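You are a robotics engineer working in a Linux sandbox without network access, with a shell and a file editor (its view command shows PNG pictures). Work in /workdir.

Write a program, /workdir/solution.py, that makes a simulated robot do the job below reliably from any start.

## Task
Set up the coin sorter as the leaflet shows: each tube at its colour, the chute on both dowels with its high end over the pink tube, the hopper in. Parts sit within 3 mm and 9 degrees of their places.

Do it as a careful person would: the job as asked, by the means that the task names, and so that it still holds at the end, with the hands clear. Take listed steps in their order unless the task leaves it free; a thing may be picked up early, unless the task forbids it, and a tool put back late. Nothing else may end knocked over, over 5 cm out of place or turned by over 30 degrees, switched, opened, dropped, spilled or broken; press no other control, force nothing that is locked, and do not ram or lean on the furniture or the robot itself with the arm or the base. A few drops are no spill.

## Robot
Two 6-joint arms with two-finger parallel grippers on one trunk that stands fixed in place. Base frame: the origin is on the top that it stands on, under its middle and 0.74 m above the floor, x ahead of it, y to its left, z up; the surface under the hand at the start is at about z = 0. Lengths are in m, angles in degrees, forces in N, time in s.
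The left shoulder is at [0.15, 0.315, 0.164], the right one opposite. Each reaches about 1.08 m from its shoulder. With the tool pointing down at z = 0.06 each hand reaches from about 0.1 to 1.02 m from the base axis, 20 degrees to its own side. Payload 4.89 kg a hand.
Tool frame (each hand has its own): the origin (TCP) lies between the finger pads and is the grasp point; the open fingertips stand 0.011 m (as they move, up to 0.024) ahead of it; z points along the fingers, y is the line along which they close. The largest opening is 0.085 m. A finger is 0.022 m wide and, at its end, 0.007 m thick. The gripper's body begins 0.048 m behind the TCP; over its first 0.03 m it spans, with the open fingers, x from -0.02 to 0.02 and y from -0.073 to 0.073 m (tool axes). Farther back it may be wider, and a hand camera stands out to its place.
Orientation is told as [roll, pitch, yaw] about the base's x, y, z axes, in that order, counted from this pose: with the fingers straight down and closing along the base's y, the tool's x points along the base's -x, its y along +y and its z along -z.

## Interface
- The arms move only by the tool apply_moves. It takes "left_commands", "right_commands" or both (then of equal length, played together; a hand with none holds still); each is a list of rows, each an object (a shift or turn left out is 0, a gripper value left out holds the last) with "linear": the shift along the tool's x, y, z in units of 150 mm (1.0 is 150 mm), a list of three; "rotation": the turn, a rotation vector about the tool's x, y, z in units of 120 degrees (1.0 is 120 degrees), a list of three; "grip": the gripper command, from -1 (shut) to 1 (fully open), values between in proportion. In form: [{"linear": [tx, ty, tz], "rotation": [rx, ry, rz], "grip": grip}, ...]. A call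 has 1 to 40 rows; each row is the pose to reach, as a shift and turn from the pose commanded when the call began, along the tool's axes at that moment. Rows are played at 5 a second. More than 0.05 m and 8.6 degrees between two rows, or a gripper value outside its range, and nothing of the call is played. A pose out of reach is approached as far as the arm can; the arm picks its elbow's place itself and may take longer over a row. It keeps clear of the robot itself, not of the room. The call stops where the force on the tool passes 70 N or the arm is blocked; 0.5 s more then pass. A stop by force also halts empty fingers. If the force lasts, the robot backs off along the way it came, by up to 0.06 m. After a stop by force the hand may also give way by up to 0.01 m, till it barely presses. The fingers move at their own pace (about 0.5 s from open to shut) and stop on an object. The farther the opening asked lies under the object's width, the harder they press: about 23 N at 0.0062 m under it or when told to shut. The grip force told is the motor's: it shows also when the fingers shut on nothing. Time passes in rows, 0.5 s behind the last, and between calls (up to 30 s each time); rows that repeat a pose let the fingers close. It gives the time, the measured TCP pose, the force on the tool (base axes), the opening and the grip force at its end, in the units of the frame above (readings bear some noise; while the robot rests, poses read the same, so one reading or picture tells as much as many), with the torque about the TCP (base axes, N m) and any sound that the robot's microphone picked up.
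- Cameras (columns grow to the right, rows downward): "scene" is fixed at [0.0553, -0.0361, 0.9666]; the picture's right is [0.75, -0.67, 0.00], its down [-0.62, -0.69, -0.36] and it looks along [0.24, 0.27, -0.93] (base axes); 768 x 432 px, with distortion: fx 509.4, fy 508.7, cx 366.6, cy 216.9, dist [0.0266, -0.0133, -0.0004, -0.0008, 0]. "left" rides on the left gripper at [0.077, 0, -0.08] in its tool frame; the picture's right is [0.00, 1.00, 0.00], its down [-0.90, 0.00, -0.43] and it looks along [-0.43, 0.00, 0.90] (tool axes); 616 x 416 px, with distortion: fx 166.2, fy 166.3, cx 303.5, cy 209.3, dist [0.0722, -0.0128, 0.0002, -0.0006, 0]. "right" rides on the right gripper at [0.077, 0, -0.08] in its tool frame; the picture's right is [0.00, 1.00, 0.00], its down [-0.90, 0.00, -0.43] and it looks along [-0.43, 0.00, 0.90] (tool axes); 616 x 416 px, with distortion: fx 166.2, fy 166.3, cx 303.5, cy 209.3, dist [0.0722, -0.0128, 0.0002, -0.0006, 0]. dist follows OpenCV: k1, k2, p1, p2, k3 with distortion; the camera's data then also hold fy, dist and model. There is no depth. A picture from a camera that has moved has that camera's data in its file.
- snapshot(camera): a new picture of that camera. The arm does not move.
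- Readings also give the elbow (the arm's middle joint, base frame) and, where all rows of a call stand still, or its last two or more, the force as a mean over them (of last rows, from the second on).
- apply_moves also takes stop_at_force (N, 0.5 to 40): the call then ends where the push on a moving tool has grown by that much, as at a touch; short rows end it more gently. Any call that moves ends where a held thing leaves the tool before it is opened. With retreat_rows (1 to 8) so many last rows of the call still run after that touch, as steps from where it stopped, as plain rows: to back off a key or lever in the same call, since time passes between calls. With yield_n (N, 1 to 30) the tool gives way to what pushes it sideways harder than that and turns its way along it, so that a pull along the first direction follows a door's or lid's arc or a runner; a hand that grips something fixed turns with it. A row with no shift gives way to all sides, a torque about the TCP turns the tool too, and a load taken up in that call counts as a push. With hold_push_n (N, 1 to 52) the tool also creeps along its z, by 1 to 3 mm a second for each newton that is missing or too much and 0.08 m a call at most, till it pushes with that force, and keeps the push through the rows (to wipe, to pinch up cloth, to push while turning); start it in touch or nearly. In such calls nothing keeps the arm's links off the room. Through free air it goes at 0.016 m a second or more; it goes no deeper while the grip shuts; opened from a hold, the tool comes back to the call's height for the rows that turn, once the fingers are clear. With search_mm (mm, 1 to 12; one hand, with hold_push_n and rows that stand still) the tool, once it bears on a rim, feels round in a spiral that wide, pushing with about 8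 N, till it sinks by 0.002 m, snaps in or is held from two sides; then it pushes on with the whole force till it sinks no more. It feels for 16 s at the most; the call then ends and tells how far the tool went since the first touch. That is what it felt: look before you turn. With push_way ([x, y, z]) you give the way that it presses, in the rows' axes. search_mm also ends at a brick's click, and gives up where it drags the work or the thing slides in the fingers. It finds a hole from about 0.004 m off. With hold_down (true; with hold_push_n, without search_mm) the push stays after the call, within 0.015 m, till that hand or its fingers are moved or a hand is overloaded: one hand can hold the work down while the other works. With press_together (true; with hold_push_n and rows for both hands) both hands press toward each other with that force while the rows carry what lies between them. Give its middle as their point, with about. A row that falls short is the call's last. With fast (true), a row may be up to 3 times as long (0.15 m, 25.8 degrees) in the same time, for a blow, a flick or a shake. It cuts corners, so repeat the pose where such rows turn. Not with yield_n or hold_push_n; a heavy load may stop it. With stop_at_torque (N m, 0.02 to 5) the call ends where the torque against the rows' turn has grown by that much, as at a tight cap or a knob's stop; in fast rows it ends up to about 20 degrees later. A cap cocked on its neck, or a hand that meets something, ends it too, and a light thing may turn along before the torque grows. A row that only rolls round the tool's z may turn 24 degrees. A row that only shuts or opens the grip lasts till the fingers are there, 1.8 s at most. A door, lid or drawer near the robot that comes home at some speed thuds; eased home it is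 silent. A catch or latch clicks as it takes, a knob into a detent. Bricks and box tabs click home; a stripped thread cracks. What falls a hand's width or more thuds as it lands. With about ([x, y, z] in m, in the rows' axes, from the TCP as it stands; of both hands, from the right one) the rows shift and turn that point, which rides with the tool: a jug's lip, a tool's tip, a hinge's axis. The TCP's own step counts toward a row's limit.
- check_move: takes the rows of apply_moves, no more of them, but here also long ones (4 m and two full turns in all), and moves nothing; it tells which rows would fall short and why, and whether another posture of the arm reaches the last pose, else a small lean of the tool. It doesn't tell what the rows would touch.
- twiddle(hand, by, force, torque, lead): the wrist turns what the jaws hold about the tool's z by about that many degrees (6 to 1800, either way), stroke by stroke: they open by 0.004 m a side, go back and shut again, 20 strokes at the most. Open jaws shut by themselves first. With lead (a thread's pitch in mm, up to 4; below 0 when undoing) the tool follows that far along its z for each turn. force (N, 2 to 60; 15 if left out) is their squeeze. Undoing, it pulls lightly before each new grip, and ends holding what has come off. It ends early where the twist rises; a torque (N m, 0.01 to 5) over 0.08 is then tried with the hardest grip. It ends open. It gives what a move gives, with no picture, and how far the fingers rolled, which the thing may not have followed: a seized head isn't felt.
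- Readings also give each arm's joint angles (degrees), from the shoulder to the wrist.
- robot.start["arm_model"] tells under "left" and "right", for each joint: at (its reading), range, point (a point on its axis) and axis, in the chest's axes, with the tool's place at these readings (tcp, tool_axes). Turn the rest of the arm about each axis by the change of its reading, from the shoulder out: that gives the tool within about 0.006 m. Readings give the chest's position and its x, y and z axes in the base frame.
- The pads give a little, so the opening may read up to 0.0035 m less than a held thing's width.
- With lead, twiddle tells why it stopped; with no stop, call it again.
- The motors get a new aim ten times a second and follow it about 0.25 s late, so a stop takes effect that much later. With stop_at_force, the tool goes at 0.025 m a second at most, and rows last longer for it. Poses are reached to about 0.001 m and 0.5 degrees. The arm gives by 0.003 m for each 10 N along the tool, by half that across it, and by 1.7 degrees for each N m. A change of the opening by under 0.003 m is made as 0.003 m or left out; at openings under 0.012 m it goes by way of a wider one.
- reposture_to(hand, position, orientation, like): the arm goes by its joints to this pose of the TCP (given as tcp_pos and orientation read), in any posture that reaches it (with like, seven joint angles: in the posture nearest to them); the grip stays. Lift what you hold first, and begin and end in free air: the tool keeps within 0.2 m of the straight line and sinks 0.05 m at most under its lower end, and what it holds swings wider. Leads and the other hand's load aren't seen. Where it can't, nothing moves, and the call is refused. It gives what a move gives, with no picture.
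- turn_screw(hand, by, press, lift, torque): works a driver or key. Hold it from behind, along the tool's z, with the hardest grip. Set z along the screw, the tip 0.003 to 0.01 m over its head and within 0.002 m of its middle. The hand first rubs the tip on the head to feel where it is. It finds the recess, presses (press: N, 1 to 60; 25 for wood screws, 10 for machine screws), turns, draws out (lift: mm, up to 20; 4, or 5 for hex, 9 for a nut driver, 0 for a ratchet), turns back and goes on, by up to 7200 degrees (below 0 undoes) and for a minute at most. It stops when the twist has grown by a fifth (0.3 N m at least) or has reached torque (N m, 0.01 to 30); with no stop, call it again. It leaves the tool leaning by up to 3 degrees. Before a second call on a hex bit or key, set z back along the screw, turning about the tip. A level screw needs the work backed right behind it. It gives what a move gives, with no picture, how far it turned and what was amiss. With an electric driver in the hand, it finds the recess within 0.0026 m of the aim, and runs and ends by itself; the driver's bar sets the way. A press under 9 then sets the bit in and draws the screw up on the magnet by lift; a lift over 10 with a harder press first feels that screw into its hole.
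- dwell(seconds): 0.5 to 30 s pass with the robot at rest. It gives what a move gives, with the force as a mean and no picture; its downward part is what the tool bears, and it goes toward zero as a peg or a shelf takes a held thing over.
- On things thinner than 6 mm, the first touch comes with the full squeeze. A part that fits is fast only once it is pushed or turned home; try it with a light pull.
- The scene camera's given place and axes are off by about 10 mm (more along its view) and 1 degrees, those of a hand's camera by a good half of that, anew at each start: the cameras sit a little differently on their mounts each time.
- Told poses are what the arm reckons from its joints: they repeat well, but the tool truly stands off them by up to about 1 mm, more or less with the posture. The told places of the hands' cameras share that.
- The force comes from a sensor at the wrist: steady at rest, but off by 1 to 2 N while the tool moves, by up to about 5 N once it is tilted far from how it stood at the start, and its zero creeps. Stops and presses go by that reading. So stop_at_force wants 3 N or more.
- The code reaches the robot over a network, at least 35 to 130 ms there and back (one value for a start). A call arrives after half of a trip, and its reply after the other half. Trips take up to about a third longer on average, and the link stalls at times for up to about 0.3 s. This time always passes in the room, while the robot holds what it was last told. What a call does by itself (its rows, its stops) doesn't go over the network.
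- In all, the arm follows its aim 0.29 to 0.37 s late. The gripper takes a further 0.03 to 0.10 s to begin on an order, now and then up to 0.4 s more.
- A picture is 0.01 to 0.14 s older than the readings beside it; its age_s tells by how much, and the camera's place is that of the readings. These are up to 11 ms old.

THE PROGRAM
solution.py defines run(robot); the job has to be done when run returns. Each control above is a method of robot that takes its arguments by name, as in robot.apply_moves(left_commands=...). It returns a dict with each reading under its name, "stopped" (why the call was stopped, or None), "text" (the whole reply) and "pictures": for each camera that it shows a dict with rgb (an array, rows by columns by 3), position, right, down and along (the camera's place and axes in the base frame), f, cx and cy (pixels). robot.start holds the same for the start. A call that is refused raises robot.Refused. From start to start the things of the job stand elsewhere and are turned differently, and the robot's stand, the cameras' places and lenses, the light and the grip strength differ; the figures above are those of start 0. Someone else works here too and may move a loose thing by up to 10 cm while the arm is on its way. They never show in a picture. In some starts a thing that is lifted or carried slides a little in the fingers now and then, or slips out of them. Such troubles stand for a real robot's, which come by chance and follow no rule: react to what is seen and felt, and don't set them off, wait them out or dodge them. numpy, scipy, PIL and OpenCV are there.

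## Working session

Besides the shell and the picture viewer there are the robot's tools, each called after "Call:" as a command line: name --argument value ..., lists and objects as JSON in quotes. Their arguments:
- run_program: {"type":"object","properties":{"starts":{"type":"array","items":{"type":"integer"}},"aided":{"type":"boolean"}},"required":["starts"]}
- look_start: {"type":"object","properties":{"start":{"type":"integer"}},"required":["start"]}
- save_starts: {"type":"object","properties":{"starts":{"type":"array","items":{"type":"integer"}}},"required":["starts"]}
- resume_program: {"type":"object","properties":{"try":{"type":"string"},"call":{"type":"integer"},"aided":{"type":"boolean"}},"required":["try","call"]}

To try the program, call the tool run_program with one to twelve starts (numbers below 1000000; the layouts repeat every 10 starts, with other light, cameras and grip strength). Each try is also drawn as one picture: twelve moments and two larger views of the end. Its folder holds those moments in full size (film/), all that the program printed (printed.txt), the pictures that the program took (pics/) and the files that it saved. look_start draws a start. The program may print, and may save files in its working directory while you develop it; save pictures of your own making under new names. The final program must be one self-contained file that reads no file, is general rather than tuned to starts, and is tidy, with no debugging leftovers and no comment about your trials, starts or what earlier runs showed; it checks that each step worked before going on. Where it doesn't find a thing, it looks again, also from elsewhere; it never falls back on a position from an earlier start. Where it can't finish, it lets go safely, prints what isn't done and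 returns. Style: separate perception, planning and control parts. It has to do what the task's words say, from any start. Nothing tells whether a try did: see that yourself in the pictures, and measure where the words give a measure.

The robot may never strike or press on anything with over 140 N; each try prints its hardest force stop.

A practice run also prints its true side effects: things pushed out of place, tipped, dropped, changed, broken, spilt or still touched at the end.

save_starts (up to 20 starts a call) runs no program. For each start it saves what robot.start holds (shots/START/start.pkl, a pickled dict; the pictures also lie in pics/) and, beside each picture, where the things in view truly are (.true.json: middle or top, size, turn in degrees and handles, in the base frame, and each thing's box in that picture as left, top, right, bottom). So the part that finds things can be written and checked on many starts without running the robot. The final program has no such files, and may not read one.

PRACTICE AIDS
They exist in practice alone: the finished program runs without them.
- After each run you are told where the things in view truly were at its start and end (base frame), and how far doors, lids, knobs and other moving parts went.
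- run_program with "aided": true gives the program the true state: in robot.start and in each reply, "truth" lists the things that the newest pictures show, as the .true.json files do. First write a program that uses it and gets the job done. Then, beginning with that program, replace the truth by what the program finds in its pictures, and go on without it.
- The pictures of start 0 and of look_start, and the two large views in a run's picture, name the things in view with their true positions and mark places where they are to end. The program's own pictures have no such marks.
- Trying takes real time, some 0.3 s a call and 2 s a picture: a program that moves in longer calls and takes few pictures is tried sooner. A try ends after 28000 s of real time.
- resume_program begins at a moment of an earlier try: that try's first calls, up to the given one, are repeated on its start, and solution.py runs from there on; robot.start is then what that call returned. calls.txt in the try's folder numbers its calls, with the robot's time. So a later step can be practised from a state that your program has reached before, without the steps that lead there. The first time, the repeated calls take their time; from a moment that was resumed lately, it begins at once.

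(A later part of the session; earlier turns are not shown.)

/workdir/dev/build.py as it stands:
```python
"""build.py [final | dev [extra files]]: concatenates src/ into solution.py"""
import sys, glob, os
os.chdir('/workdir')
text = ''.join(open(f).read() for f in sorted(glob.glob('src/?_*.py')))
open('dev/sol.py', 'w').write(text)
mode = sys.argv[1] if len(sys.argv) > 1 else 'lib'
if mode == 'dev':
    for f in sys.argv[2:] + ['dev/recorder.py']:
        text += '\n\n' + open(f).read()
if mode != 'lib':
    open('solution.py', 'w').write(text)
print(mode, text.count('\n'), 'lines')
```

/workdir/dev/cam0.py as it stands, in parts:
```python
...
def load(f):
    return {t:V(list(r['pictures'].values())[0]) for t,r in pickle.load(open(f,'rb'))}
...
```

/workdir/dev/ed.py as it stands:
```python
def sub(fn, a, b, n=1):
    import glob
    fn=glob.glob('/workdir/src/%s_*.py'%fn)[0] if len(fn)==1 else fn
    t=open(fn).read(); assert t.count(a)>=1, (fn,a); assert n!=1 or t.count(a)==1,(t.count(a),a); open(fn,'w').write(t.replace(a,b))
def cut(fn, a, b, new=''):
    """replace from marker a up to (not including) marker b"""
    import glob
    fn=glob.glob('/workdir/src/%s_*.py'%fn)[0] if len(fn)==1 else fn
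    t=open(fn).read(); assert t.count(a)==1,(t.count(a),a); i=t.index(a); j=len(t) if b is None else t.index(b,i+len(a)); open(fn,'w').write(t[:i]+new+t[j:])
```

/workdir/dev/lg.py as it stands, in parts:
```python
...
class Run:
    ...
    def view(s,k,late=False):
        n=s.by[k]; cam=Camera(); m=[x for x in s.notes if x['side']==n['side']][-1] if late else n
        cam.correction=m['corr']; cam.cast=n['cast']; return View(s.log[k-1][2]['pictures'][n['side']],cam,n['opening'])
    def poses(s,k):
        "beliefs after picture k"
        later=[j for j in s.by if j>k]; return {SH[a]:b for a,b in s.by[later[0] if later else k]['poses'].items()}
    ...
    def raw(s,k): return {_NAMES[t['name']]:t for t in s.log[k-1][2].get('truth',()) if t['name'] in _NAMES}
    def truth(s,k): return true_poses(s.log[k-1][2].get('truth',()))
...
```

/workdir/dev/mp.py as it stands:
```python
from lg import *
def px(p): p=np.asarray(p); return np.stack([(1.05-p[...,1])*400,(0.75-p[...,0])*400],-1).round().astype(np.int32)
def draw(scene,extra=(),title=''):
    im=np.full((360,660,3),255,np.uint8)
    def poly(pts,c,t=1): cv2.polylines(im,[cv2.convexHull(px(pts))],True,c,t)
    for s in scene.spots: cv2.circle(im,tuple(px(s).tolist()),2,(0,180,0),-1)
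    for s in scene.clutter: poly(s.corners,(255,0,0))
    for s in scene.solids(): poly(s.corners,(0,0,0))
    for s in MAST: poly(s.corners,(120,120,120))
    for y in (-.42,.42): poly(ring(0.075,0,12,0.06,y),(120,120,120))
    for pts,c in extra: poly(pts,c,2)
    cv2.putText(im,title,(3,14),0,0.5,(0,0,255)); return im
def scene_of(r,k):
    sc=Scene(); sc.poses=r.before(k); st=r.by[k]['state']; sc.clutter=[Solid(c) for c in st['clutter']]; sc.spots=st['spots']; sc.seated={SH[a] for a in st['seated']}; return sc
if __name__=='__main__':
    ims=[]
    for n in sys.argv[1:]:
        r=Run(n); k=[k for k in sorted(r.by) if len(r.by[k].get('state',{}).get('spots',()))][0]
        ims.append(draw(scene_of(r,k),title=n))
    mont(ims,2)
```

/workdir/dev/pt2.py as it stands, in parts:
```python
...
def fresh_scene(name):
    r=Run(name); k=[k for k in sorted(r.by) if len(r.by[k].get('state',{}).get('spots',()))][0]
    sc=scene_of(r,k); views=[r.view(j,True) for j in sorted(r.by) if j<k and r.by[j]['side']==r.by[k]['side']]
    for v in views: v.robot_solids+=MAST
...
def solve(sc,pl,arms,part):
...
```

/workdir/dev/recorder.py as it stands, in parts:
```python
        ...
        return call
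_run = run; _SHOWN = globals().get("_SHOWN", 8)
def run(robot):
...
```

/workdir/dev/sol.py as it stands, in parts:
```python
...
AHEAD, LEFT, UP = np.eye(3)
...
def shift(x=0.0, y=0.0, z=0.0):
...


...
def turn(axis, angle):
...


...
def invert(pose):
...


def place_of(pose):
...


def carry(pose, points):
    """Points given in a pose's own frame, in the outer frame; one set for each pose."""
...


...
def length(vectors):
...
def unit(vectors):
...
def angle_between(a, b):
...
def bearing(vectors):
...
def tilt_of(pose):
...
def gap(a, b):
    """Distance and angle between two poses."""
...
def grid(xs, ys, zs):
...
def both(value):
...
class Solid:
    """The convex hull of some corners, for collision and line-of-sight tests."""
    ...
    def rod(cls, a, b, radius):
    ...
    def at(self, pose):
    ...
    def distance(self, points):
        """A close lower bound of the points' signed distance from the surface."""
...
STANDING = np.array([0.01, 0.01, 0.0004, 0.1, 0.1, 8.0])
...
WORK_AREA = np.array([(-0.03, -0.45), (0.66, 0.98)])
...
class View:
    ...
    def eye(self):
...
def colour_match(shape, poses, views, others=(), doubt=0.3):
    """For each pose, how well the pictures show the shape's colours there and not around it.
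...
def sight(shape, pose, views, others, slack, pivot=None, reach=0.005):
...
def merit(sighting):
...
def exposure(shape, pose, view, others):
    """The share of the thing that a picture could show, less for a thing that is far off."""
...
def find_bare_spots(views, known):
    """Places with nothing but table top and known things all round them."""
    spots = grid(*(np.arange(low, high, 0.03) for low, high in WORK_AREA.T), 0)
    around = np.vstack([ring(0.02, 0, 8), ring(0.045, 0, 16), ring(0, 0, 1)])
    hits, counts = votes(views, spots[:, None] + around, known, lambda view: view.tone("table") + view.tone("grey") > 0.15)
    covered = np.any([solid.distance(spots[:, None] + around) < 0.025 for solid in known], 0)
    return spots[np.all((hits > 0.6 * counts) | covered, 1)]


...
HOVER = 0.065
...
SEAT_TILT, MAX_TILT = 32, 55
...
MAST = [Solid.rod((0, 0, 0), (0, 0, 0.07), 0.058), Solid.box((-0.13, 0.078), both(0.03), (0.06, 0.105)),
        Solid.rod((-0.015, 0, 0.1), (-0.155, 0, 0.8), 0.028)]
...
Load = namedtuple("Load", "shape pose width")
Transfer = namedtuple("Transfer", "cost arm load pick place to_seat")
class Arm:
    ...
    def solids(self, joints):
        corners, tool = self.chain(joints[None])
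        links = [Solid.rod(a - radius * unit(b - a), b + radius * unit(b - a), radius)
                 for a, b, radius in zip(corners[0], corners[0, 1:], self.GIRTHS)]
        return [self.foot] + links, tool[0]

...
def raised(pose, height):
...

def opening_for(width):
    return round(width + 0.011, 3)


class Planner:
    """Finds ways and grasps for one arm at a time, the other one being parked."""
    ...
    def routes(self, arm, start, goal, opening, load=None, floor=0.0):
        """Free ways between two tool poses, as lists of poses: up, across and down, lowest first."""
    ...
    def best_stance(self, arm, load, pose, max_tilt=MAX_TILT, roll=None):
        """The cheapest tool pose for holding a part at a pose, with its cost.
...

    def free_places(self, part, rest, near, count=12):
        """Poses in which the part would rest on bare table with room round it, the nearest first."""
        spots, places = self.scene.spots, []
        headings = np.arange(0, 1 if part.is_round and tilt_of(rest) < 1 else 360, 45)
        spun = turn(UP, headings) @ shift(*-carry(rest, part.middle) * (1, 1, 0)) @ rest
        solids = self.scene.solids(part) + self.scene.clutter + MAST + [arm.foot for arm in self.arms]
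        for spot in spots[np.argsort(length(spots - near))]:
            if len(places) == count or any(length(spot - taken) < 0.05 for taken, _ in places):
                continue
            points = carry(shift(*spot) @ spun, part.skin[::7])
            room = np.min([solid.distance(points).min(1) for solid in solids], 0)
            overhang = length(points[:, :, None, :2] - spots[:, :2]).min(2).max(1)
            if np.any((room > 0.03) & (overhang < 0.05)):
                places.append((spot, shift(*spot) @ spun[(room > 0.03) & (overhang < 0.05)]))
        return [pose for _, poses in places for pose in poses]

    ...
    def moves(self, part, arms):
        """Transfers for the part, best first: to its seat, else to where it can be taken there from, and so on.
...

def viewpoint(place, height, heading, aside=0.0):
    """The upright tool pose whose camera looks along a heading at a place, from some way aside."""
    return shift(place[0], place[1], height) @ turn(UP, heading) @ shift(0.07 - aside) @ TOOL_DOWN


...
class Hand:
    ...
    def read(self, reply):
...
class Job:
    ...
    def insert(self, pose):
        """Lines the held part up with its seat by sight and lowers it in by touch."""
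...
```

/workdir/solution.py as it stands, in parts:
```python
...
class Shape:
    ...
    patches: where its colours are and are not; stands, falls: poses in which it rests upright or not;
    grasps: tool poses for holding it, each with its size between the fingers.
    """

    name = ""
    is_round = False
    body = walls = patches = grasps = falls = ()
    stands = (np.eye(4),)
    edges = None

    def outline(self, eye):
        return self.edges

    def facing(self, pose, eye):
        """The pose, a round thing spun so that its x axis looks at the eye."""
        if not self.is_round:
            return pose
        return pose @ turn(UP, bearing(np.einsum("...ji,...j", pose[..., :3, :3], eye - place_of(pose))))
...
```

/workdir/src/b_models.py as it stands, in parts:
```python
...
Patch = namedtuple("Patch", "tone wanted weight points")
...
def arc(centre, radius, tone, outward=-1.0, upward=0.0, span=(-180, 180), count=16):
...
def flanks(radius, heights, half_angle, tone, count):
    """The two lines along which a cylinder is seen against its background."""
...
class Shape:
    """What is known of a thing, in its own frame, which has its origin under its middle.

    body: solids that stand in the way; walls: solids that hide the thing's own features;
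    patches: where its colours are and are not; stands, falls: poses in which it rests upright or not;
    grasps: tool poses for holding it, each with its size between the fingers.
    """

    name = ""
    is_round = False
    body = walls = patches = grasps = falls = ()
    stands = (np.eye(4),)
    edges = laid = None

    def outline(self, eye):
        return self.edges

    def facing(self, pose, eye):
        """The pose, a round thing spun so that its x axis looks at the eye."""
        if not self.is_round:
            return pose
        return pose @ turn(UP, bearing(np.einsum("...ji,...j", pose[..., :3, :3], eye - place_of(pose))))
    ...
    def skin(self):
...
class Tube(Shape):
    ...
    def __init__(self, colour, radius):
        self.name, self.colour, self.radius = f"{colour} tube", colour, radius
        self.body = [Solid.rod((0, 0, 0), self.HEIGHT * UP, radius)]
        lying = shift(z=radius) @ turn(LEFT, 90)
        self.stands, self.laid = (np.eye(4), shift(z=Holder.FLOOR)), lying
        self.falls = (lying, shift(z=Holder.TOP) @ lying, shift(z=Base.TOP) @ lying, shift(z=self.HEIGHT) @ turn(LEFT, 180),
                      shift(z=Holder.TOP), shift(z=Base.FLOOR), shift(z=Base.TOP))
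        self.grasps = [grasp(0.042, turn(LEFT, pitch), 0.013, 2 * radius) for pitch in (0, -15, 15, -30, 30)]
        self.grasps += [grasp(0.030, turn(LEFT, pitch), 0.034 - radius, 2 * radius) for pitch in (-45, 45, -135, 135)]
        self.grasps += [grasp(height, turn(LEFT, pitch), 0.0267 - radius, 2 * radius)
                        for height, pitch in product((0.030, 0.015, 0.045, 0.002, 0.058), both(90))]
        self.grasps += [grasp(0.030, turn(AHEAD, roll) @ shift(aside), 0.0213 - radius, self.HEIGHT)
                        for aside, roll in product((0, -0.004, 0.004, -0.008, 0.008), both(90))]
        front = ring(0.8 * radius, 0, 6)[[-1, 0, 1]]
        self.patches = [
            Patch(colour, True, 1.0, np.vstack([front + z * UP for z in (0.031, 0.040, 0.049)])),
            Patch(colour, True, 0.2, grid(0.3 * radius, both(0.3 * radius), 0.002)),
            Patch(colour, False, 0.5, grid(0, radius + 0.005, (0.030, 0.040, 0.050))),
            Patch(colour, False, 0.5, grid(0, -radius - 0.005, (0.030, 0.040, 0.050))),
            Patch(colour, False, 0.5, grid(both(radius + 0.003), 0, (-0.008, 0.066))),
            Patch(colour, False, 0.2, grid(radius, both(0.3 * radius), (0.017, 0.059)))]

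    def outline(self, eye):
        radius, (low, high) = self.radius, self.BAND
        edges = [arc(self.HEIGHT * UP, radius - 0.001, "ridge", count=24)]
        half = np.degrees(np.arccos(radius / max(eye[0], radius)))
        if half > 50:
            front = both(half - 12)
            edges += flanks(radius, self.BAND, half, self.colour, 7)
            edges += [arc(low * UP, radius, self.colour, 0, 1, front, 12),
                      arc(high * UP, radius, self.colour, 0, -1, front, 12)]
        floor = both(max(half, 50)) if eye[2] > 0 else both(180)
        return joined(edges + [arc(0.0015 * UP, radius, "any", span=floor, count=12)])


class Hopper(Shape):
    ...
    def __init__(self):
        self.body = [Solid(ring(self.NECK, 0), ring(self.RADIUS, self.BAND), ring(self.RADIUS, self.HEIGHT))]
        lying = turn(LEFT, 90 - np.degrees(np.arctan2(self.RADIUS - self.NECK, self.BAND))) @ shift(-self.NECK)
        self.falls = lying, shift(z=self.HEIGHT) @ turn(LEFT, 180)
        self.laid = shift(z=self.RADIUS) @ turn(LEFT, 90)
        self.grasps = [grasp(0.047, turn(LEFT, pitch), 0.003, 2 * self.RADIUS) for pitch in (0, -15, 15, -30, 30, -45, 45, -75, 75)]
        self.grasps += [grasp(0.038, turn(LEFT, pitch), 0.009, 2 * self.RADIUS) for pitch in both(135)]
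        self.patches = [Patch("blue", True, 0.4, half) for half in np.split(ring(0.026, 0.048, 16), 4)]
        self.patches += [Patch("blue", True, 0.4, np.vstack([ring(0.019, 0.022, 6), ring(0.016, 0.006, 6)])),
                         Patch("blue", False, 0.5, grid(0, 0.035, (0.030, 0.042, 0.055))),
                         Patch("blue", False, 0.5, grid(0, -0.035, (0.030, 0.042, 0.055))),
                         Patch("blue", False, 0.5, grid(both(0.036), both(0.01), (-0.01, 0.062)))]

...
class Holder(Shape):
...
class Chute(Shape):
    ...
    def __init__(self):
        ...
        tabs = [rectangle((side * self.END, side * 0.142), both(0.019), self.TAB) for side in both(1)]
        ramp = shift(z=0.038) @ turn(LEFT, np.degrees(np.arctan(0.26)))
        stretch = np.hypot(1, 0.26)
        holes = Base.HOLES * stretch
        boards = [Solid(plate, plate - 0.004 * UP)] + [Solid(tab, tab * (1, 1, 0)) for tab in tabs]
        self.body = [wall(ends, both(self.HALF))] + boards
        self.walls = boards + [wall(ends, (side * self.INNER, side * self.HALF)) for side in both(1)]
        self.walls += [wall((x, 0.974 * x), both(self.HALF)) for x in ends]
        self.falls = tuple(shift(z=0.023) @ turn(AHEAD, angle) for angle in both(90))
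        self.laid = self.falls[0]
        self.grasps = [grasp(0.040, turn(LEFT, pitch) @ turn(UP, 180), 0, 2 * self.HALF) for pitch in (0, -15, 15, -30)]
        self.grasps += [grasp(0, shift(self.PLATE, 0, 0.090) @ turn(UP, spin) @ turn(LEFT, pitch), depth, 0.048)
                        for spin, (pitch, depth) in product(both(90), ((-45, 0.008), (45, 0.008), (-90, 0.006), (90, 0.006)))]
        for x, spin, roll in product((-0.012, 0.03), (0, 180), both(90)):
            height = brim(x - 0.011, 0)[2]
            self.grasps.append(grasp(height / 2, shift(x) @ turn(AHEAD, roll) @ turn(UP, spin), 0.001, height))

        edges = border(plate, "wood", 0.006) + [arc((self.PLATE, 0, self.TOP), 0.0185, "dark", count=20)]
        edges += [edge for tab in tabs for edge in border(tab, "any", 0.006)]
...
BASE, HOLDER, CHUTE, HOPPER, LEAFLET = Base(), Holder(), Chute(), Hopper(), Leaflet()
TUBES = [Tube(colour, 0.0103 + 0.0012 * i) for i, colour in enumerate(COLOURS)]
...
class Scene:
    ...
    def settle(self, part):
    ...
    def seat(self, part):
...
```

```bash
cd /workdir/dev; python - <<'E'
from ed import *
sub('d','''links = [Solid.rod(a - radius * unit(b - a), b + radius * unit(b - a), radius)
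                 for a, b, radius in zip(corners[0], corners[0, 1:], self.GIRTHS)]''','''links = [Solid.rod(a, b + radius * unit(b - a), radius) for a, b, radius in zip(corners[0], corners[0, 1:], self.GIRTHS)]''')
sub('b','''        floor = both(max(half, 50)) if eye[2] > 0 else both(180)
''','''        if abs(eye[2] - self.HEIGHT / 2) < eye[0]:
            edges += flanks(radius, (0.004, low), half, "any", 6) + [arc(0.003 * UP, radius, self.colour, 0, -1, both(60), 8)]
        floor = both(max(half, 50)) if eye[2] > 0 else both(180)
''')
sub('b','''            Patch(colour, False, 0.2, grid(radius, both(0.3 * radius), (0.017, 0.059)))]''','''            Patch(colour, False, 0.2, grid(radius, both(0.3 * radius), (0.017, 0.059))),
            Patch("table", False, 0.4, np.vstack([front + z * UP for z in (0.013, 0.020)]))]''')
E
python build.py; cat > t11.py <<'E'
from lg import *
import collections
res=collections.defaultdict(list)
for name in sys.argv[1:]:
    r=Run(name)
    for k in sorted(r.by)[::2]:
        v=r.view(k,True); tp=r.truth(k); raw=r.raw(k); ld=r.by[k]['load']
        for t in TUBES:
            if t not in raw: continue
            others=[b.at(p) for s,p in tp.items() if s is not t for b in s.body]
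            if raw[t]['tilt']==0: pose=tp[t]; kind='held' if ld and ld[0]==t.name else 'seated' if 0.016<pose[2,3]<0.02 else 'stand'; poses={kind:pose}
            elif raw[t]['tilt']==90 and raw[t]['centre'][2]<0.02:
                ps=[shift(*raw[t]['centre'][:2])@turn(UP,raw[t]['yaw']+a)@shift(-0.03)@t.laid for a in (90,-90)]
                pose=ps[int(np.argmax(colour_match(t,np.array(ps),[v],others)))]; poses={'lying':pose,'reversed':pose@shift(z=0.08)@turn(LEFT,180)}
            else: continue
            if exposure(t,pose,v,others)<0.4: continue
            for kind,p in poses.items():
                s=sight(t,p,[v],others,STANDING); res[kind].append((s.colour,s.support,merit(s),1000*gap(shift(*carry(s.pose,t.middle)),shift(*carry(p,t.middle)))[0]))
for kind,a in res.items():
    a=np.array(a); print(kind,len(a),*['%s p5 %.2f med %.2f p95 %.2f |'%(n,*np.percentile(a[:,i],[5,50,95])) for i,n in enumerate('csme')])
print((np.array(res['lying'])-res['reversed'])[:,2].round(2))
E
python t11.py 017_start7 017_start8 014_start3 014_start5 013_start2 > /tmp/o1 & python - <<'E'
from pt2 import *
for name,p,h in (('017_start7',(0.361,0.439),-76),('017_start8',(0.297,0.484),7),('014_start5',(0.297,0.491),-122)):
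  part=CHUTE
  for rest in part.falls:
    sc,arms=fresh_scene(name); pl=Planner(sc,arms)
    for q in TUBES: sc.settle(q)
    pose=shift(*-carry(rest,part.middle)*(1,1,0))@rest; pose=shift(*p)@turn(UP,h-bearing(pose[:,2]))@pose; sc.poses[part]=pose
    print(name,[(a.side[0],g) for a in arms for g,hold in enumerate(part.grasps) if pl.best_stance(a,Load(part,invert(hold.pose),hold.width),pose)[1] is not None])
    for x in pl.moves(part,arms): print('  ',x.arm.side,round(x.cost,1),x.load.width,place_of(x.place).round(2),next(pl.routes(x.arm,raised(x.pick,HOVER),raised(x.place,HOVER),x.load.width,x.load),None) is not None)
E
wait; cat /tmp/o1
```

```text
lib 1745 lines
017_start7 [('l', 13), ('l', 15), ('l', 17), ('l', 19)]
   left 9.4 0.062124 [0.32 0.61 0.02] True
   left 9.5 0.062124 [0.35 0.55 0.02] True
   left 10.5 0.050028 [0.37 0.5  0.02] True
   left 10.7 0.050028 [0.36 0.58 0.02] True
   left 10.8 0.050028 [0.39 0.52 0.02] True
   left 11.3 0.050028 [0.39 0.52 0.02] True
017_start7 [('r', 6), ('r', 11), ('l', 12), ('l', 14), ('l', 16), ('l', 18)]
017_start8 [('r', 17), ('r', 19), ('l', 5), ('l', 7), ('l', 8), ('l', 10)]
   left 9.6 0.048 [0.39 0.67 0.1 ] True
   left 9.7 0.048 [0.48 0.49 0.1 ] True
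   left 10.0 0.048 [0.39 0.67 0.1 ] True
   left 10.0 0.048 [0.48 0.49 0.1 ] True
   left 10.1 0.048 [0.42 0.61 0.1 ] True
   left 10.1 0.048 [0.32 0.69 0.1 ] True
   left 9.0 0.048 [0.4  0.63 0.03] True
   left 9.0 0.048 [0.4  0.63 0.03] True
   left 9.1 0.048 [0.34 0.63 0.03] True
   left 9.1 0.048 [0.34 0.63 0.03] True
   left 9.1 0.048 [0.21 0.7  0.03] True
   left 9.1 0.048 [0.21 0.7  0.03] True
017_start8 []
014_start5 [('r', 7), ('l', 7), ('l', 10), ('l', 13), ('l', 15)]
   left 10.1 0.048 [0.33 0.73 0.03] True
   left 10.2 0.048 [0.42 0.64 0.03] True
   left 10.3 0.048 [0.36 0.52 0.03] True
   left 10.6 0.062124 [0.38 0.44 0.02] True
   left 10.7 0.062124 [0.38 0.5  0.02] True
   left 10.8 0.062124 [0.34 0.63 0.02] True
014_start5 [('l', 16), ('l', 18)]
stand 292 c p5 0.75 med 0.86 p95 0.94 | s p5 0.26 med 0.40 p95 0.53 | m p5 0.47 med 0.60 p95 0.73 | e p5 0.35 med 0.95 p95 1.97 |
held 11 c p5 0.73 med 0.76 p95 0.81 | s p5 0.30 med 0.45 p95 0.53 | m p5 0.48 med 0.57 p95 0.64 | e p5 0.65 med 0.97 p95 1.55 |
seated 212 c p5 0.38 med 0.78 p95 0.92 | s p5 0.10 med 0.36 p95 0.53 | m p5 0.15 med 0.53 p95 0.72 | e p5 0.26 med 0.97 p95 2.21 |
lying 23 c p5 0.85 med 0.99 p95 0.99 | s p5 0.32 med 0.47 p95 0.52 | m p5 0.61 med 0.69 p95 0.81 | e p5 0.35 med 0.99 p95 1.32 |
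reversed 23 c p5 0.78 med 0.81 p95 0.96 | s p5 0.24 med 0.34 p95 0.38 | m p5 0.42 med 0.53 p95 0.62 | e p5 0.30 med 0.78 p95 1.27 |
[0.02 0.09 0.11 0.03 0.13 0.22 0.21 0.24 0.15 0.16 0.22 0.27 0.13 0.27
 0.28 0.14 0.25 0.28 0.15 0.27 0.28 0.13 0.26]
```

```bash
cd /workdir/dev; python - <<'E'
from ed import *
sub('b','''    edges = laid = None
''','''    edges = None
''')
sub('b','body = walls = patches = grasps = falls = ()','body = walls = patches = grasps = falls = lays = ()')
sub('b','''    patches: where its colours are and are not; stands, falls: poses in which it rests upright or not;
    grasps: tool poses for holding it, each with its size between the fingers.''','''    patches: where its colours are and are not; grasps: tool poses for holding it, each with its width there;
    stands: upright poses of rest; falls: those it may have after a fall; lays: those it can be laid down in.''')
sub('b','self.stands, self.laid = (np.eye(4), shift(z=Holder.FLOOR)), lying','self.stands, self.lays = (np.eye(4), shift(z=Holder.FLOOR)), (lying,)')
sub('b','self.laid = shift(z=self.RADIUS) @ turn(LEFT, 90)','self.lays = (shift(z=self.RADIUS) @ turn(LEFT, 90),)')
sub('b','''        self.laid = self.falls[0]
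''','')
sub('b','self.falls = tuple(shift(z=0.023) @ turn(AHEAD, angle) for angle in both(90))','self.falls = self.lays = tuple(shift(z=0.023) @ turn(AHEAD, angle) for angle in both(90))')
cut('d','    def free_places','def viewpoint(','''    def free_places(self, part, rests, near, count=12):
        """Poses in which the part would rest on bare table with room round it, the nearest first."""
        headings = np.arange(0, 1 if part.is_round and tilt_of(rests[0]) < 1 else 360, 45)
        spun = np.vstack([turn(UP, headings) @ shift(*-carry(rest, part.middle) * (1, 1, 0)) @ rest for rest in rests])
        solids = self.scene.solids(part) + self.scene.clutter + MAST + [arm.foot for arm in self.arms]
        spots, taken, poses = self.scene.spots, [], []
        for spot in spots[np.argsort(length(spots - near))]:
            if len(taken) == count or any(length(spot - other) < 0.05 for other in taken):
                continue
            points = carry(shift(*spot) @ spun, part.skin[::7])
            room = np.min([solid.distance(points).min(1) for solid in solids], 0)
            overhang = length(points[:, :, None, :2] - spots[:, :2]).min(2).max(1)
            fitting = spun[(room > 0.03) & (overhang < 0.05)]
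            taken += [spot] * min(len(fitting), 1)
            poses += list(shift(*spot) @ fitting)
        return poses

    def resting_places(self, arm, load, tool):
        """Poses on bare table at which a held part can be put down, standing if that can be done."""
        for rests in (load.shape.stands[:1], load.shape.lays):
            stances = [self.best_stance(arm, load, pose, MAX_TILT + 5) for pose in self.free_places(load.shape, rests, place_of(tool))]
            yield from (place @ load.pose for _, place in cheapest(stances, 5))

    def moves(self, part, arms):
        """Transfers for the part, best first: to its seat, else to a place from which it can be taken there.

        The search goes back from the seat: before it the part may be stood up, and before that laid in the open.
        """
        source = self.scene.poses[part]
        holds = [(arm, Load(part, invert(hold.pose), hold.width)) for arm in arms for hold in part.grasps]
        takeable = {i for i, hold in enumerate(holds) if self.best_stance(*hold, source)[1] is not None}

        def endings_at(goals, max_tilt):
            stances = [(onward, i, *self.best_stance(*hold, pose, max_tilt)) for onward, pose in goals for i, hold in enumerate(holds)]
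            return cheapest([(onward + cost, i, place) for onward, i, cost, place in stances])

        def transfers(endings, to_seat):
            for cost, i, place in [ending for ending in endings if ending[1] in takeable][:10]:
                arm, load = holds[i]
                more, pick = self.best_stance(arm, load, source, roll=arm.solve(place[None])[0, 5])
                yield Transfer(cost + more + 1.5 * arms.index(arm), arm, load, pick, place, to_seat)

        def cost_from(pose, endings):
            onward = {i: cost for cost, i, _ in endings[::-1]}
            is_source = gap(pose, source)[0] < 0.03 and angle_between(pose[:3, 2], source[:3, 2]) < 30
            return min((cost + self.best_stance(*holds[i], pose)[0] for i, cost in onward.items() if not is_source), default=np.inf)

        endings = endings_at([(0.0, self.scene.seat(part))], SEAT_TILT)
        yield from cheapest(transfers(endings, True), 6)
        for rests in (part.stands[:1], part.lays):
            stops = [(cost_from(pose, endings), pose) for pose in self.free_places(part, rests, place_of(source))]
            endings = endings_at(cheapest(stops, 16), MAX_TILT)
            yield from cheapest(transfers(endings, False), 6)


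''')
sub('d','''def opening_for(''','''def cheapest(options, count=None):
    """The feasible ones of options that begin with their cost, in its order."""
    return sorted((option for option in options if np.isfinite(option[0])), key=lambda option: option[0])[:count]


def opening_for(''')
sub('c','''    spots = grid(*(np.arange(low, high, 0.03) for low, high in WORK_AREA.T), 0)
''','''    spots = grid(*(np.arange(low + 0.1, high, 0.03) for low, high in WORK_AREA.T), 0)
''')
E
python build.py;  (timeout 570 python pt2.py 3 t 017_start7 017_start8 014_start3 014_start5 > /tmp/o1 &  timeout 570 python pt2.py 2 c 017_start7 017_start8 014_start3 014_start5 > /tmp/o2; wait); grep -v True /tmp/o1; cat /tmp/o2
```

```text
lib 1752 lines
017_start7 green tube [0.148 0.416 0.013] 99 90 False 7s
014_start5 purple tube [0.173 0.24  0.015] -176 90 False 7s
2 of 40
017_start7 chute [0.376 0.475 0.023] -38 90 True l0/0(9) l45/45(9) l0/0(2) 6s
017_start7 chute [0.361 0.439 0.023] -76 90 True l0/0(9) l45/45(10) l0/0(2) 6s
017_start7 chute [0.321 0.385 0.023] -89 90 True l0/0(11) l45/45(9) l0/0(2) 8s
017_start7 chute [0.344 0.505 0.023] 71 90 True l45/45(9) l0/0(2) 3s
017_start8 chute [0.348 0.437 0.023] 77 90 True l45/45(10) l0/0(2) 4s
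017_start8 chute [0.297 0.484 0.023] 7 90 False 6s
017_start8 chute [0.312 0.447 0.023] -51 90 True l0/0(9) l45/45(9) l0/0(2) 7s
017_start8 chute [0.264 0.484 0.023] -72 90 False 4s
014_start3 chute [0.415 0.436 0.023] 36 90 True l45/45(10) l0/0(2) 2s
014_start3 chute [0.401 0.464 0.023] 62 90 True l45/45(9) l0/0(2) 2s
014_start3 chute [0.413 0.412 0.023] -31 90 True r0/0(9) l45/45(10) l0/0(2) 7s
014_start3 chute [0.446 0.413 0.023] -74 90 True l0/0(10) l45/45(9) l0/0(2) 7s
014_start5 chute [0.288 0.356 0.023] -53 90 True r0/0(8) l45/45(10) l0/0(2) 8s
014_start5 chute [0.297 0.491 0.023] -122 90 True l0/0(10) l45/45(9) l0/0(2) 6s
014_start5 chute [0.277 0.514 0.023] -115 90 False 2s
014_start5 chute [0.268 0.482 0.023] 159 90 True r0/0(8) l45/45(9) l0/0(2) 5s
3 of 16
```

```bash
cd /workdir; python - <<'E'
import sys; sys.path.insert(0,'dev')
from ed import *
sub('dev/recorder.py','globals().get("_SHOWN", 8)','globals().get("_SHOWN", 3)')
E
./dev/mk
```

```text
dev 1876 lines
```

Call:
run_program --starts '[20,21,22,23,34,25,26,27,28,29]' --aided true

```text
start 20: the program ran to its end; ended at 1703 s after 877 calls; force stops 0; side effects: none; picture: runs/018_start20/film.png
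truly, at the start (base frame, m): sorter base middle [0.382, 0.192, 0.051], turned -104.0 degrees; pink coin tube middle [0.245, 0.122, 0.035], turned 95.0 degrees; yellow coin tube middle [0.165, 0.107, 0.03], turned -1.0 degrees; green coin tube middle [0.079, 0.132, 0.03], turned 46.0 degrees; blue coin tube middle [0.147, 0.179, 0.03], turned 100.0 degrees; purple coin tube middle [0.241, 0.176, 0.035], turned 95.0 degrees; coin chute middle [0.292, 0.414, 0.046], turned 176.0 degrees; bottle-top hopper middle [0.266, -0.107, 0.028], turned 90.0 degrees; coin sorter leaflet middle [0.588, 0.13, 0.133], turned -94.0 degrees; pink plug middle [0.352, -0.152, 0.006], turned -90.0 degrees; tube holder middle [0.245, 0.122, 0.007], turned -85.0 degrees; pink plug middle [0.352, -0.248, 0.006], turned -90.0 degrees
truly, at the end (base frame, m): sorter base middle [0.389, 0.138, 0.051], turned -105.0 degrees; pink coin tube middle [0.402, 0.189, 0.048], turned 70.0 degrees; yellow coin tube middle [0.393, 0.154, 0.048], turned -31.0 degrees; green coin tube middle [0.384, 0.119, 0.048], turned 7.0 degrees; blue coin tube middle [0.375, 0.084, 0.048], turned 75.0 degrees; purple coin tube middle [0.366, 0.049, 0.048], turned 71.0 degrees; coin chute middle [0.389, 0.138, 0.13], turned -105.0 degrees; bottle-top hopper middle [0.476, 0.409, 0.025], turned 75.0 degrees
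hopper
Trouble: the left camera gives no steady view of the base.
Not done: hopper.
calls 877 pics 240 real 1126 cpu 118

start 21: the program ran to its end; ended at 710 s after 378 calls; force stops 0; side effects: none; picture: runs/018_start21/film.png
truly, at the start (base frame, m): sorter base middle [0.348, 0.202, 0.051], turned -93.0 degrees; pink coin tube middle [0.137, 0.108, 0.03], turned 63.0 degrees; yellow coin tube middle [0.241, -0.018, 0.03], turned 115.0 degrees; green coin tube middle [0.153, 0.297, 0.03], turned -112.0 degrees; blue coin tube middle [0.062, 0.212, 0.03], turned 63.0 degrees; purple coin tube middle [0.127, 0.225, 0.03], turned 142.0 degrees; coin chute middle [0.334, 0.444, 0.046], turned 174.0 degrees; bottle-top hopper middle [0.356, -0.019, 0.028], turned 54.0 degrees; coin sorter leaflet middle [0.563, 0.086, 0.133], turned -95.0 degrees; pink plug middle [0.352, -0.152, 0.006], turned -90.0 degrees; pink plug middle [0.352, -0.248, 0.006], turned -90.0 degrees; tube holder middle [0.208, 0.19, 0.007], turned -90.0 degrees; pink lead middle [0.249, -0.2, 0.003]
truly, at the end (base frame, m): sorter base middle [0.393, 0.255, 0.051], turned -95.0 degrees; pink coin tube middle [0.397, 0.307, 0.048], turned 48.0 degrees; yellow coin tube middle [0.394, 0.271, 0.048], turned 126.0 degrees; green coin tube middle [0.392, 0.235, 0.048], turned 153.0 degrees; blue coin tube middle [0.389, 0.198, 0.048], turned -43.0 degrees; purple coin tube middle [0.385, 0.163, 0.048], turned 13.0 degrees; coin chute middle [0.393, 0.255, 0.13], turned -95.0 degrees; bottle-top hopper middle [0.402, 0.346, 0.191], turned -91.0 degrees
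hopper
None
The coin sorter is set up.
calls 378 pics 92 real 557 cpu 67

start 22: the program did not end by itself; ended at 88 s after 47 calls; force stops 0; side effects: none; picture: runs/018_start22/film.png
truly, at the start (base frame, m): sorter base middle [0.365, 0.194, 0.051], turned -72.0 degrees; pink coin tube middle [0.125, 0.161, 0.03], turned 81.0 degrees; yellow coin tube middle [0.213, 0.003, 0.03], turned -24.0 degrees; green coin tube middle [0.227, 0.34, 0.03], turned -2.0 degrees; blue coin tube middle [0.127, 0.076, 0.03], turned -156.0 degrees; purple coin tube middle [0.157, 0.223, 0.03], turned -88.0 degrees; coin chute middle [0.303, 0.463, 0.046], turned 149.0 degrees; bottle-top hopper middle [0.263, -0.064, 0.028], turned -18.0 degrees; coin sorter leaflet middle [0.595, 0.154, 0.133], turned -85.0 degrees; pink plug middle [0.352, -0.152, 0.006], turned -90.0 degrees; pink plug middle [0.352, -0.248, 0.006], turned -90.0 degrees
truly, at the end (base frame, m): sorter base middle [0.365, 0.194, 0.051], turned -72.0 degrees; pink coin tube middle [0.125, 0.161, 0.03], turned 81.0 degrees; yellow coin tube middle [0.213, 0.003, 0.03], turned -24.0 degrees; green coin tube middle [0.227, 0.34, 0.03], turned -2.0 degrees; blue coin tube middle [0.127, 0.076, 0.03], turned -156.0 degrees; purple coin tube middle [0.157, 0.223, 0.03], turned -88.0 degrees; coin chute middle [0.303, 0.463, 0.046], turned 149.0 degrees; bottle-top hopper middle [0.263, -0.064, 0.028], turned -18.0 degrees; pink plug middle [0.352, -0.152, 0.006], turned -90.0 degrees; pink lead middle [0.249, -0.2, 0.003]; pink plug middle [0.352, -0.248, 0.006], turned -90.0 degrees; yellow plug middle [0.352, -0.292, 0.006], turned -90.0 degrees; tube holder middle [0.208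, 0.19, 0.007], turned -90.0 degrees; coin sorter leaflet middle [0.595, 0.154, 0.133], turned -85.0 degrees; yellow lead middle [0.248, -0.34, 0.003]; yellow plug middle [0.352, -0.388, 0.006], turned -90.0 degrees

start 23: the program ran to its end; ended at 2729 s after 1598 calls; force stops 7, the hardest at 80 N; side effects: none; picture: runs/018_start23/film.png
truly, at the start (base frame, m): sorter base middle [0.342, 0.168, 0.051], turned 97.0 degrees; pink coin tube middle [0.201, 0.178, 0.035], turned 92.0 degrees; yellow coin tube middle [0.128, 0.149, 0.03], turned -104.0 degrees; green coin tube middle [0.233, 0.338, 0.03], turned -34.0 degrees; blue coin tube middle [0.072, 0.178, 0.03], turned 43.0 degrees; purple coin tube middle [0.16, 0.224, 0.03], turned 87.0 degrees; coin chute middle [0.442, 0.41, 0.046], turned 173.0 degrees; bottle-top hopper middle [0.248, -0.086, 0.028], turned -64.0 degrees; coin sorter leaflet middle [0.594, 0.137, 0.133], turned -88.0 degrees; pink plug middle [0.352, -0.152, 0.006], turned -90.0 degrees; pink plug middle [0.352, -0.248, 0.006], turned -90.0 degrees; tube holder middle [0.201, 0.178, 0.007], turned -88.0 degrees; pink lead middle [0.249, -0.2, 0.003]; yellow plug middle [0.352, -0.292, 0.006], turned -90.0 degrees
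truly, at the end (base frame, m): sorter base middle [0.267, 0.1, 0.051], turned 79.0 degrees; pink coin tube middle [0.251, 0.042, 0.052], turned -55.0 degrees; yellow coin tube middle [0.257, 0.084, 0.052], turned -176.0 degrees; green coin tube middle [0.271, 0.12, 0.048], turned -57.0 degrees; blue coin tube middle [0.278, 0.155, 0.048], turned 2.0 degrees; purple coin tube middle [0.285, 0.19, 0.048], turned 53.0 degrees; coin chute middle [0.311, 0.489, 0.046], turned -44.0 degrees; bottle-top hopper middle [0.248, -0.086, 0.028], turned -64.0 degrees
chute
Trouble: the right hand did not get where it was sent.
Not done: chute, hopper.
calls 1598 pics 459 real 2345 cpu 554

start 34: the program ran to its end; ended at 455 s after 271 calls; force stops 0; side effects: none; picture: runs/018_start34/film.png
truly, at the start (base frame, m): sorter base middle [0.361, 0.271, 0.051], turned 105.0 degrees; pink coin tube middle [0.244, 0.233, 0.03], turned 37.0 degrees; yellow coin tube middle [0.227, 0.056, 0.03], turned 179.0 degrees; green coin tube middle [0.187, 0.476, 0.03], turned 84.0 degrees; blue coin tube middle [0.17, 0.181, 0.03], turned -54.0 degrees; purple coin tube middle [0.141, 0.283, 0.03], turned -43.0 degrees; coin chute middle [0.366, 0.493, 0.046], turned -2.0 degrees; bottle-top hopper middle [0.121, 0.048, 0.028], turned -160.0 degrees; coin sorter leaflet middle [0.567, 0.147, 0.133], turned -88.0 degrees; pink plug middle [0.352, -0.102, 0.006], turned -90.0 degrees; pink plug middle [0.352, -0.198, 0.006], turned -90.0 degrees; pink lead middle [0.249, -0.15, 0.003]; yellow plug middle [0.352, -0.242, 0.006], turned -90.0 degrees; tube holder middle [0.208, 0.24, 0.007], turned -90.0 degrees
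truly, at the end (base frame, m): sorter base middle [0.361, 0.271, 0.051], turned 105.0 degrees; pink coin tube middle [0.375, 0.221, 0.048], turned 26.0 degrees; yellow coin tube middle [0.366, 0.256, 0.048], turned 180.0 degrees; green coin tube middle [0.356, 0.291, 0.048], turned 25.0 degrees; blue coin tube middle [0.346, 0.325, 0.048], turned -61.0 degrees; purple coin tube middle [0.337, 0.36, 0.048], turned -63.0 degrees; coin chute middle [0.361, 0.271, 0.13], turned 105.0 degrees; bottle-top hopper middle [0.385, 0.184, 0.191], turned -92.0 degrees
hopper
None
The coin sorter is set up.
calls 271 pics 67 real 392 cpu 49

start 25: the program ran to its end; ended at 494 s after 271 calls; force stops 0; side effects: none; picture: runs/018_start25/film.png
truly, at the start (base frame, m): sorter base middle [0.352, 0.146, 0.051], turned 98.0 degrees; pink coin tube middle [0.228, 0.183, 0.035], turned 86.0 degrees; yellow coin tube middle [0.051, 0.13, 0.03], turned -82.0 degrees; green coin tube middle [0.265, 0.397, 0.03], turned -77.0 degrees; blue coin tube middle [0.155, 0.204, 0.03], turned -116.0 degrees; purple coin tube middle [0.149, 0.292, 0.03], turned -7.0 degrees; coin chute middle [0.298, 0.455, 0.046], turned 0.0 degrees; bottle-top hopper middle [0.263, -0.062, 0.028], turned -118.0 degrees; coin sorter leaflet middle [0.574, 0.096, 0.133], turned -85.0 degrees; pink plug middle [0.352, -0.152, 0.006], turned -90.0 degrees; tube holder middle [0.228, 0.183, 0.007], turned -94.0 degrees; pink lead middle [0.249, -0.2, 0.003]; pink plug middle [0.352, -0.248, 0.006], turned -90.0 degrees; yellow plug middle [0.352, -0.292, 0.006], turned -90.0 degrees
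truly, at the end (base frame, m): sorter base middle [0.352, 0.146, 0.051], turned 98.0 degrees; pink coin tube middle [0.36, 0.095, 0.048], turned 81.0 degrees; yellow coin tube middle [0.355, 0.13, 0.048], turned -43.0 degrees; green coin tube middle [0.349, 0.166, 0.048], turned -98.0 degrees; blue coin tube middle [0.344, 0.201, 0.048], turned -138.0 degrees; purple coin tube middle [0.339, 0.237, 0.048], turned -6.0 degrees; coin chute middle [0.352, 0.147, 0.13], turned 99.0 degrees; bottle-top hopper middle [0.366, 0.057, 0.191], turned -49.0 degrees
hopper
None
The coin sorter is set up.
calls 271 pics 67 real 450 cpu 50

start 26: the program ran to its end; ended at 705 s after 430 calls; force stops 0; side effects: none; picture: runs/018_start26/film.png
truly, at the start (base frame, m): sorter base middle [0.376, 0.48, 0.051], turned -94.0 degrees; pink coin tube middle [0.208, 0.595, 0.03], turned 100.0 degrees; yellow coin tube middle [0.182, 0.384, 0.03], turned -18.0 degrees; green coin tube middle [0.256, 0.54, 0.035], turned 92.0 degrees; blue coin tube middle [0.262, 0.378, 0.035], turned 92.0 degrees; purple coin tube middle [0.143, 0.608, 0.03], turned 106.0 degrees; coin chute middle [0.386, 0.727, 0.046], turned 176.0 degrees; yellow plug middle [0.352, 0.008, 0.006], turned -90.0 degrees; pink plug middle [0.352, 0.052, 0.006], turned -90.0 degrees; yellow plug middle [0.352, -0.088, 0.006], turned -90.0 degrees; pink plug middle [0.352, 0.148, 0.006], turned -90.0 degrees; yellow lead middle [0.248, -0.04, 0.003]; pink lead middle [0.249, 0.1, 0.003]
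truly, at the end (base frame, m): sorter base middle [0.404, 0.489, 0.051], turned -82.0 degrees; pink coin tube middle [0.397, 0.541, 0.048], turned 71.0 degrees; yellow coin tube middle [0.402, 0.506, 0.048], turned 123.0 degrees; green coin tube middle [0.406, 0.47, 0.048], turned 71.0 degrees; blue coin tube middle [0.411, 0.434, 0.048], turned 23.0 degrees; purple coin tube middle [0.416, 0.398, 0.048], turned 56.0 degrees; coin chute middle [0.403, 0.489, 0.13], turned -82.0 degrees; bottle-top hopper middle [0.407, 0.457, 0.146], turned -7.0 degrees
hopper
Trouble: the right camera gives no steady view of the base.
Not done: hopper.
calls 430 pics 105 real 611 cpu 60

start 27: the program did not end by itself; ended at 88 s after 47 calls; force stops 0; side effects: none; picture: runs/018_start27/film.png
truly, at the start (base frame, m): sorter base middle [0.355, 0.182, 0.051], turned -99.0 degrees; pink coin tube middle [0.234, 0.231, 0.03], turned 24.0 degrees; yellow coin tube middle [0.195, 0.045, 0.03], turned -37.0 degrees; green coin tube middle [0.233, 0.449, 0.03], turned 38.0 degrees; blue coin tube middle [0.082, 0.199, 0.03], turned 155.0 degrees; purple coin tube middle [0.119, 0.252, 0.03], turned -5.0 degrees; coin chute middle [0.377, 0.502, 0.046], turned 104.0 degrees; bottle-top hopper middle [0.332, -0.076, 0.028], turned 58.0 degrees; coin sorter leaflet middle [0.566, 0.222, 0.133], turned -93.0 degrees; pink plug middle [0.352, -0.152, 0.006], turned -90.0 degrees; pink plug middle [0.352, -0.248, 0.006], turned -90.0 degrees; pink lead middle [0.249, -0.2, 0.003]; yellow plug middle [0.352, -0.292, 0.006], turned -90.0 degrees
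truly, at the end (base frame, m): sorter base middle [0.355, 0.182, 0.051], turned -99.0 degrees; pink coin tube middle [0.234, 0.231, 0.03], turned 24.0 degrees; yellow coin tube middle [0.195, 0.045, 0.03], turned -37.0 degrees; green coin tube middle [0.233, 0.449, 0.03], turned 38.0 degrees; blue coin tube middle [0.082, 0.199, 0.03], turned 155.0 degrees; purple coin tube middle [0.119, 0.252, 0.03], turned -5.0 degrees; coin chute middle [0.377, 0.502, 0.046], turned 104.0 degrees; bottle-top hopper middle [0.332, -0.076, 0.028], turned 58.0 degrees; pink plug middle [0.352, -0.152, 0.006], turned -90.0 degrees; pink lead middle [0.249, -0.2, 0.003]; pink plug middle [0.352, -0.248, 0.006], turned -90.0 degrees; yellow plug middle [0.352, -0.292, 0.006], turned -90.0 degrees; yellow lead middle [0.248, -0.34, 0.003]; tube holder middle [0.196, 0.232, 0.007], turned -89.0 degrees; yellow plug middle [0.352, -0.388, 0.006], turned -90.0 degrees; coin sorter leaflet middle [0.566, 0.222, 0.133], turned -93.0 degrees

start 28: the program ran to its end; ended at 759 s after 821 calls; force stops 0; side effects: none; picture: runs/018_start28/film.png
truly, at the start (base frame, m): sorter base middle [0.336, 0.214, 0.051], turned -92.0 degrees; pink coin tube middle [0.082, 0.197, 0.03], turned 98.0 degrees; yellow coin tube middle [0.149, -0.004, 0.03], turned -125.0 degrees; green coin tube middle [0.124, 0.258, 0.03], turned 106.0 degrees; blue coin tube middle [0.123, 0.13, 0.03], turned -86.0 degrees; purple coin tube middle [0.215, 0.237, 0.035], turned 91.0 degrees; coin chute middle [0.306, 0.433, 0.046], turned -178.0 degrees; bottle-top hopper middle [0.294, -0.058, 0.028], turned -178.0 degrees; coin sorter leaflet middle [0.525, 0.142, 0.133], turned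 -87.0 degrees; pink plug middle [0.352, -0.152, 0.006], turned -90.0 degrees; pink plug middle [0.352, -0.248, 0.006], turned -90.0 degrees
truly, at the end (base frame, m): sorter base middle [0.362, 0.227, 0.051], turned -81.0 degrees; pink coin tube middle [0.353, 0.278, 0.048], turned 85.0 degrees; yellow coin tube middle [0.359, 0.243, 0.048], turned 174.0 degrees; green coin tube middle [0.365, 0.207, 0.048], turned 25.0 degrees; blue coin tube middle [0.371, 0.172, 0.048], turned -95.0 degrees; purple coin tube middle [0.377, 0.136, 0.048], turned 84.0 degrees; coin chute middle [0.3, 0.224, 0.099], turned -112.0 degrees; bottle-top hopper middle [0.102, 0.261, 0.025], turned 79.0 degrees
hopper
Trouble: no hand can bring the hopper to its place.
Not done: hopper.
calls 821 pics 85 real 673 cpu 107

start 29: the program ran to its end; ended at 742 s after 432 calls; force stops 8, the hardest at 102 N; side effects: cs funnel on the floor; picture: runs/018_start29/film.png
truly, at the start (base frame, m): sorter base middle [0.372, 0.108, 0.051], turned -103.0 degrees; pink coin tube middle [0.133, 0.281, 0.03], turned -176.0 degrees; yellow coin tube middle [0.259, -0.017, 0.03], turned 163.0 degrees; green coin tube middle [0.066, 0.212, 0.03], turned -175.0 degrees; blue coin tube middle [0.266, 0.246, 0.03], turned 178.0 degrees; purple coin tube middle [0.208, 0.244, 0.035], turned 90.0 degrees; coin chute middle [0.372, 0.501, 0.046], turned 99.0 degrees; bottle-top hopper middle [0.164, -0.051, 0.028], turned -107.0 degrees; coin sorter leaflet middle [0.586, 0.24, 0.133], turned -87.0 degrees; pink plug middle [0.352, -0.152, 0.006], turned -90.0 degrees; tube holder middle [0.208, 0.19, 0.007], turned -90.0 degrees; pink lead middle [0.249, -0.2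, 0.003]; pink plug middle [0.352, -0.248, 0.006], turned -90.0 degrees
truly, at the end (base frame, m): sorter base middle [0.354, 0.196, 0.051], turned -102.0 degrees; pink coin tube middle [0.365, 0.247, 0.048], turned 89.0 degrees; yellow coin tube middle [0.358, 0.212, 0.048], turned 163.0 degrees; green coin tube middle [0.35, 0.176, 0.048], turned 148.0 degrees; blue coin tube middle [0.342, 0.141, 0.048], turned 165.0 degrees; purple coin tube middle [0.334, 0.106, 0.048], turned 21.0 degrees; coin chute middle [0.355, 0.196, 0.13], turned -102.0 degrees; bottle-top hopper middle [-0.56, 1.245, -0.715], turned 13.0 degrees
hopper
Trouble: the right hand did not get where it was sent.
Not done: hopper.
calls 432 pics 105 real 555 cpu 63
```

```bash
cd /workdir; cat > dev/tr.py <<'E'
import sys,glob,re
for n in sys.argv[1:]:
  for d in sorted(glob.glob('/workdir/runs/%s*'%n)):
    try: L=open(d+'/trace.txt').read().split('\n')
    except Exception: print(d,'no trace',open(d+'/printed.txt').read()[-400:]); continue
    k=0; out=[]
    for l in L:
        m=re.match(r'\s+\[(\d+)\]',l)
        if m: k=m.group(1)
        if l.startswith(('Trouble','Not done','The coin','Traceback','DROP')) or 'RELAY' in l: out.append('[%s]%s'%(k,l.replace('Trouble: the','').replace('   approach','').replace(' slipped out of the fingers.',' SLIP')[:62]))
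    print(d.split('/')[-1],' '.join(out[:16]),'...' if len(out)>16 else '')
E
python dev/tr.py 018; ls runs/018_start22; tail -3 runs/018_start22/calls.txt; free -m
```

```text
018_start20 [251] hopper does not sit right. [345] left camera gives no steady view of the base. [419] left camera gives no steady view of the base. [494] left camera gives no steady view of the base. [571] left camera gives no steady view of the base. [647] left camera gives no steady view of the base. [721] left camera gives no steady view of the base. [798] left camera gives no steady view of the base. [872] left camera gives no steady view of the base. [872]Not done: hopper. 
018_start21 [100] blue tube SLIP [135] blue tube left cost 15.5 tilt 45/45 RELAY 35s [145] blue tube SLIP [157] blue tube right cost 10.7 tilt 0/0 RELAY 18s [180] blue tube left cost 11.0 tilt 47/45 RELAY 12s [375]The coin sorter is set up. 
/workdir/runs/018_start22 no trace 
018_start23 [150] pink tube SLIP [162] pink tube right cost 13.1 tilt 45/45 RELAY 9s [194] pink tube SLIP [314] chute does not go in. [340] base is not where it was. [484] right hand did not get where it was sent. [672] right hand did not get where it was sent. [870] right hand did not get where it was sent. [1050] right hand did not get where it was sent. [1238] right hand did not get where it was sent. [1419] right hand did not get where it was sent. [1594] right hand did not get where it was sent. [1594]Not done: chute, hopper. 
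018_start25 [3] left hand did not get where it was sent. [6] left hand did not get where it was sent. [267]The coin sorter is set up. 
018_start26 [11] right camera gives no steady view of the base. [262] hopper does not sit right. [297] hopper SLIP [309] hopper left cost 9.9 tilt 1/15 RELAY 5s [366] hopper does not sit right. [366] left hand did not get where it was sent. [366] left hand did not get where it was sent. [390] right camera gives no steady view of the base. [390] right camera gives no steady view of the base. [390] right camera gives no steady view of the base. [390]Not done: hopper. 
/workdir/runs/018_start27 no trace 
018_start28 [226] hopper does not sit right. [236] right hand did not get where it was sent. [324]Trouble: no hand can bring the hopper to its place. [406]Trouble: no hand can bring the hopper to its place. [488]Trouble: no hand can bring the hopper to its place. [570]Trouble: no hand can bring the hopper to its place. [652]Trouble: no hand can bring the hopper to its place. [734]Trouble: no hand can bring the hopper to its place. [816]Trouble: no hand can bring the hopper to its place. [816]Not done: hopper. 
018_start29 [281] hopper does not sit right. [351] right hand did not get where it was sent. [362] right hand did not get where it was sent. [373] right hand did not get where it was sent. [384] right hand did not get where it was sent. [395] right hand did not get where it was sent. [406] right hand did not get where it was sent. [417] right hand did not get where it was sent. [428] right hand did not get where it was sent. [428]Not done: hopper. 
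018_start34 [268]The coin sorter is set up. 
calls.txt
film
film.png
pics
printed.txt
solution.py
45 84.6 s check_move
46 87.7 s apply_moves
47 87.8 s snapshot
               total        used        free      shared  buff/cache   available
Mem:            3984         339        3225          13         647        3645
Swap:              0           0           0
```

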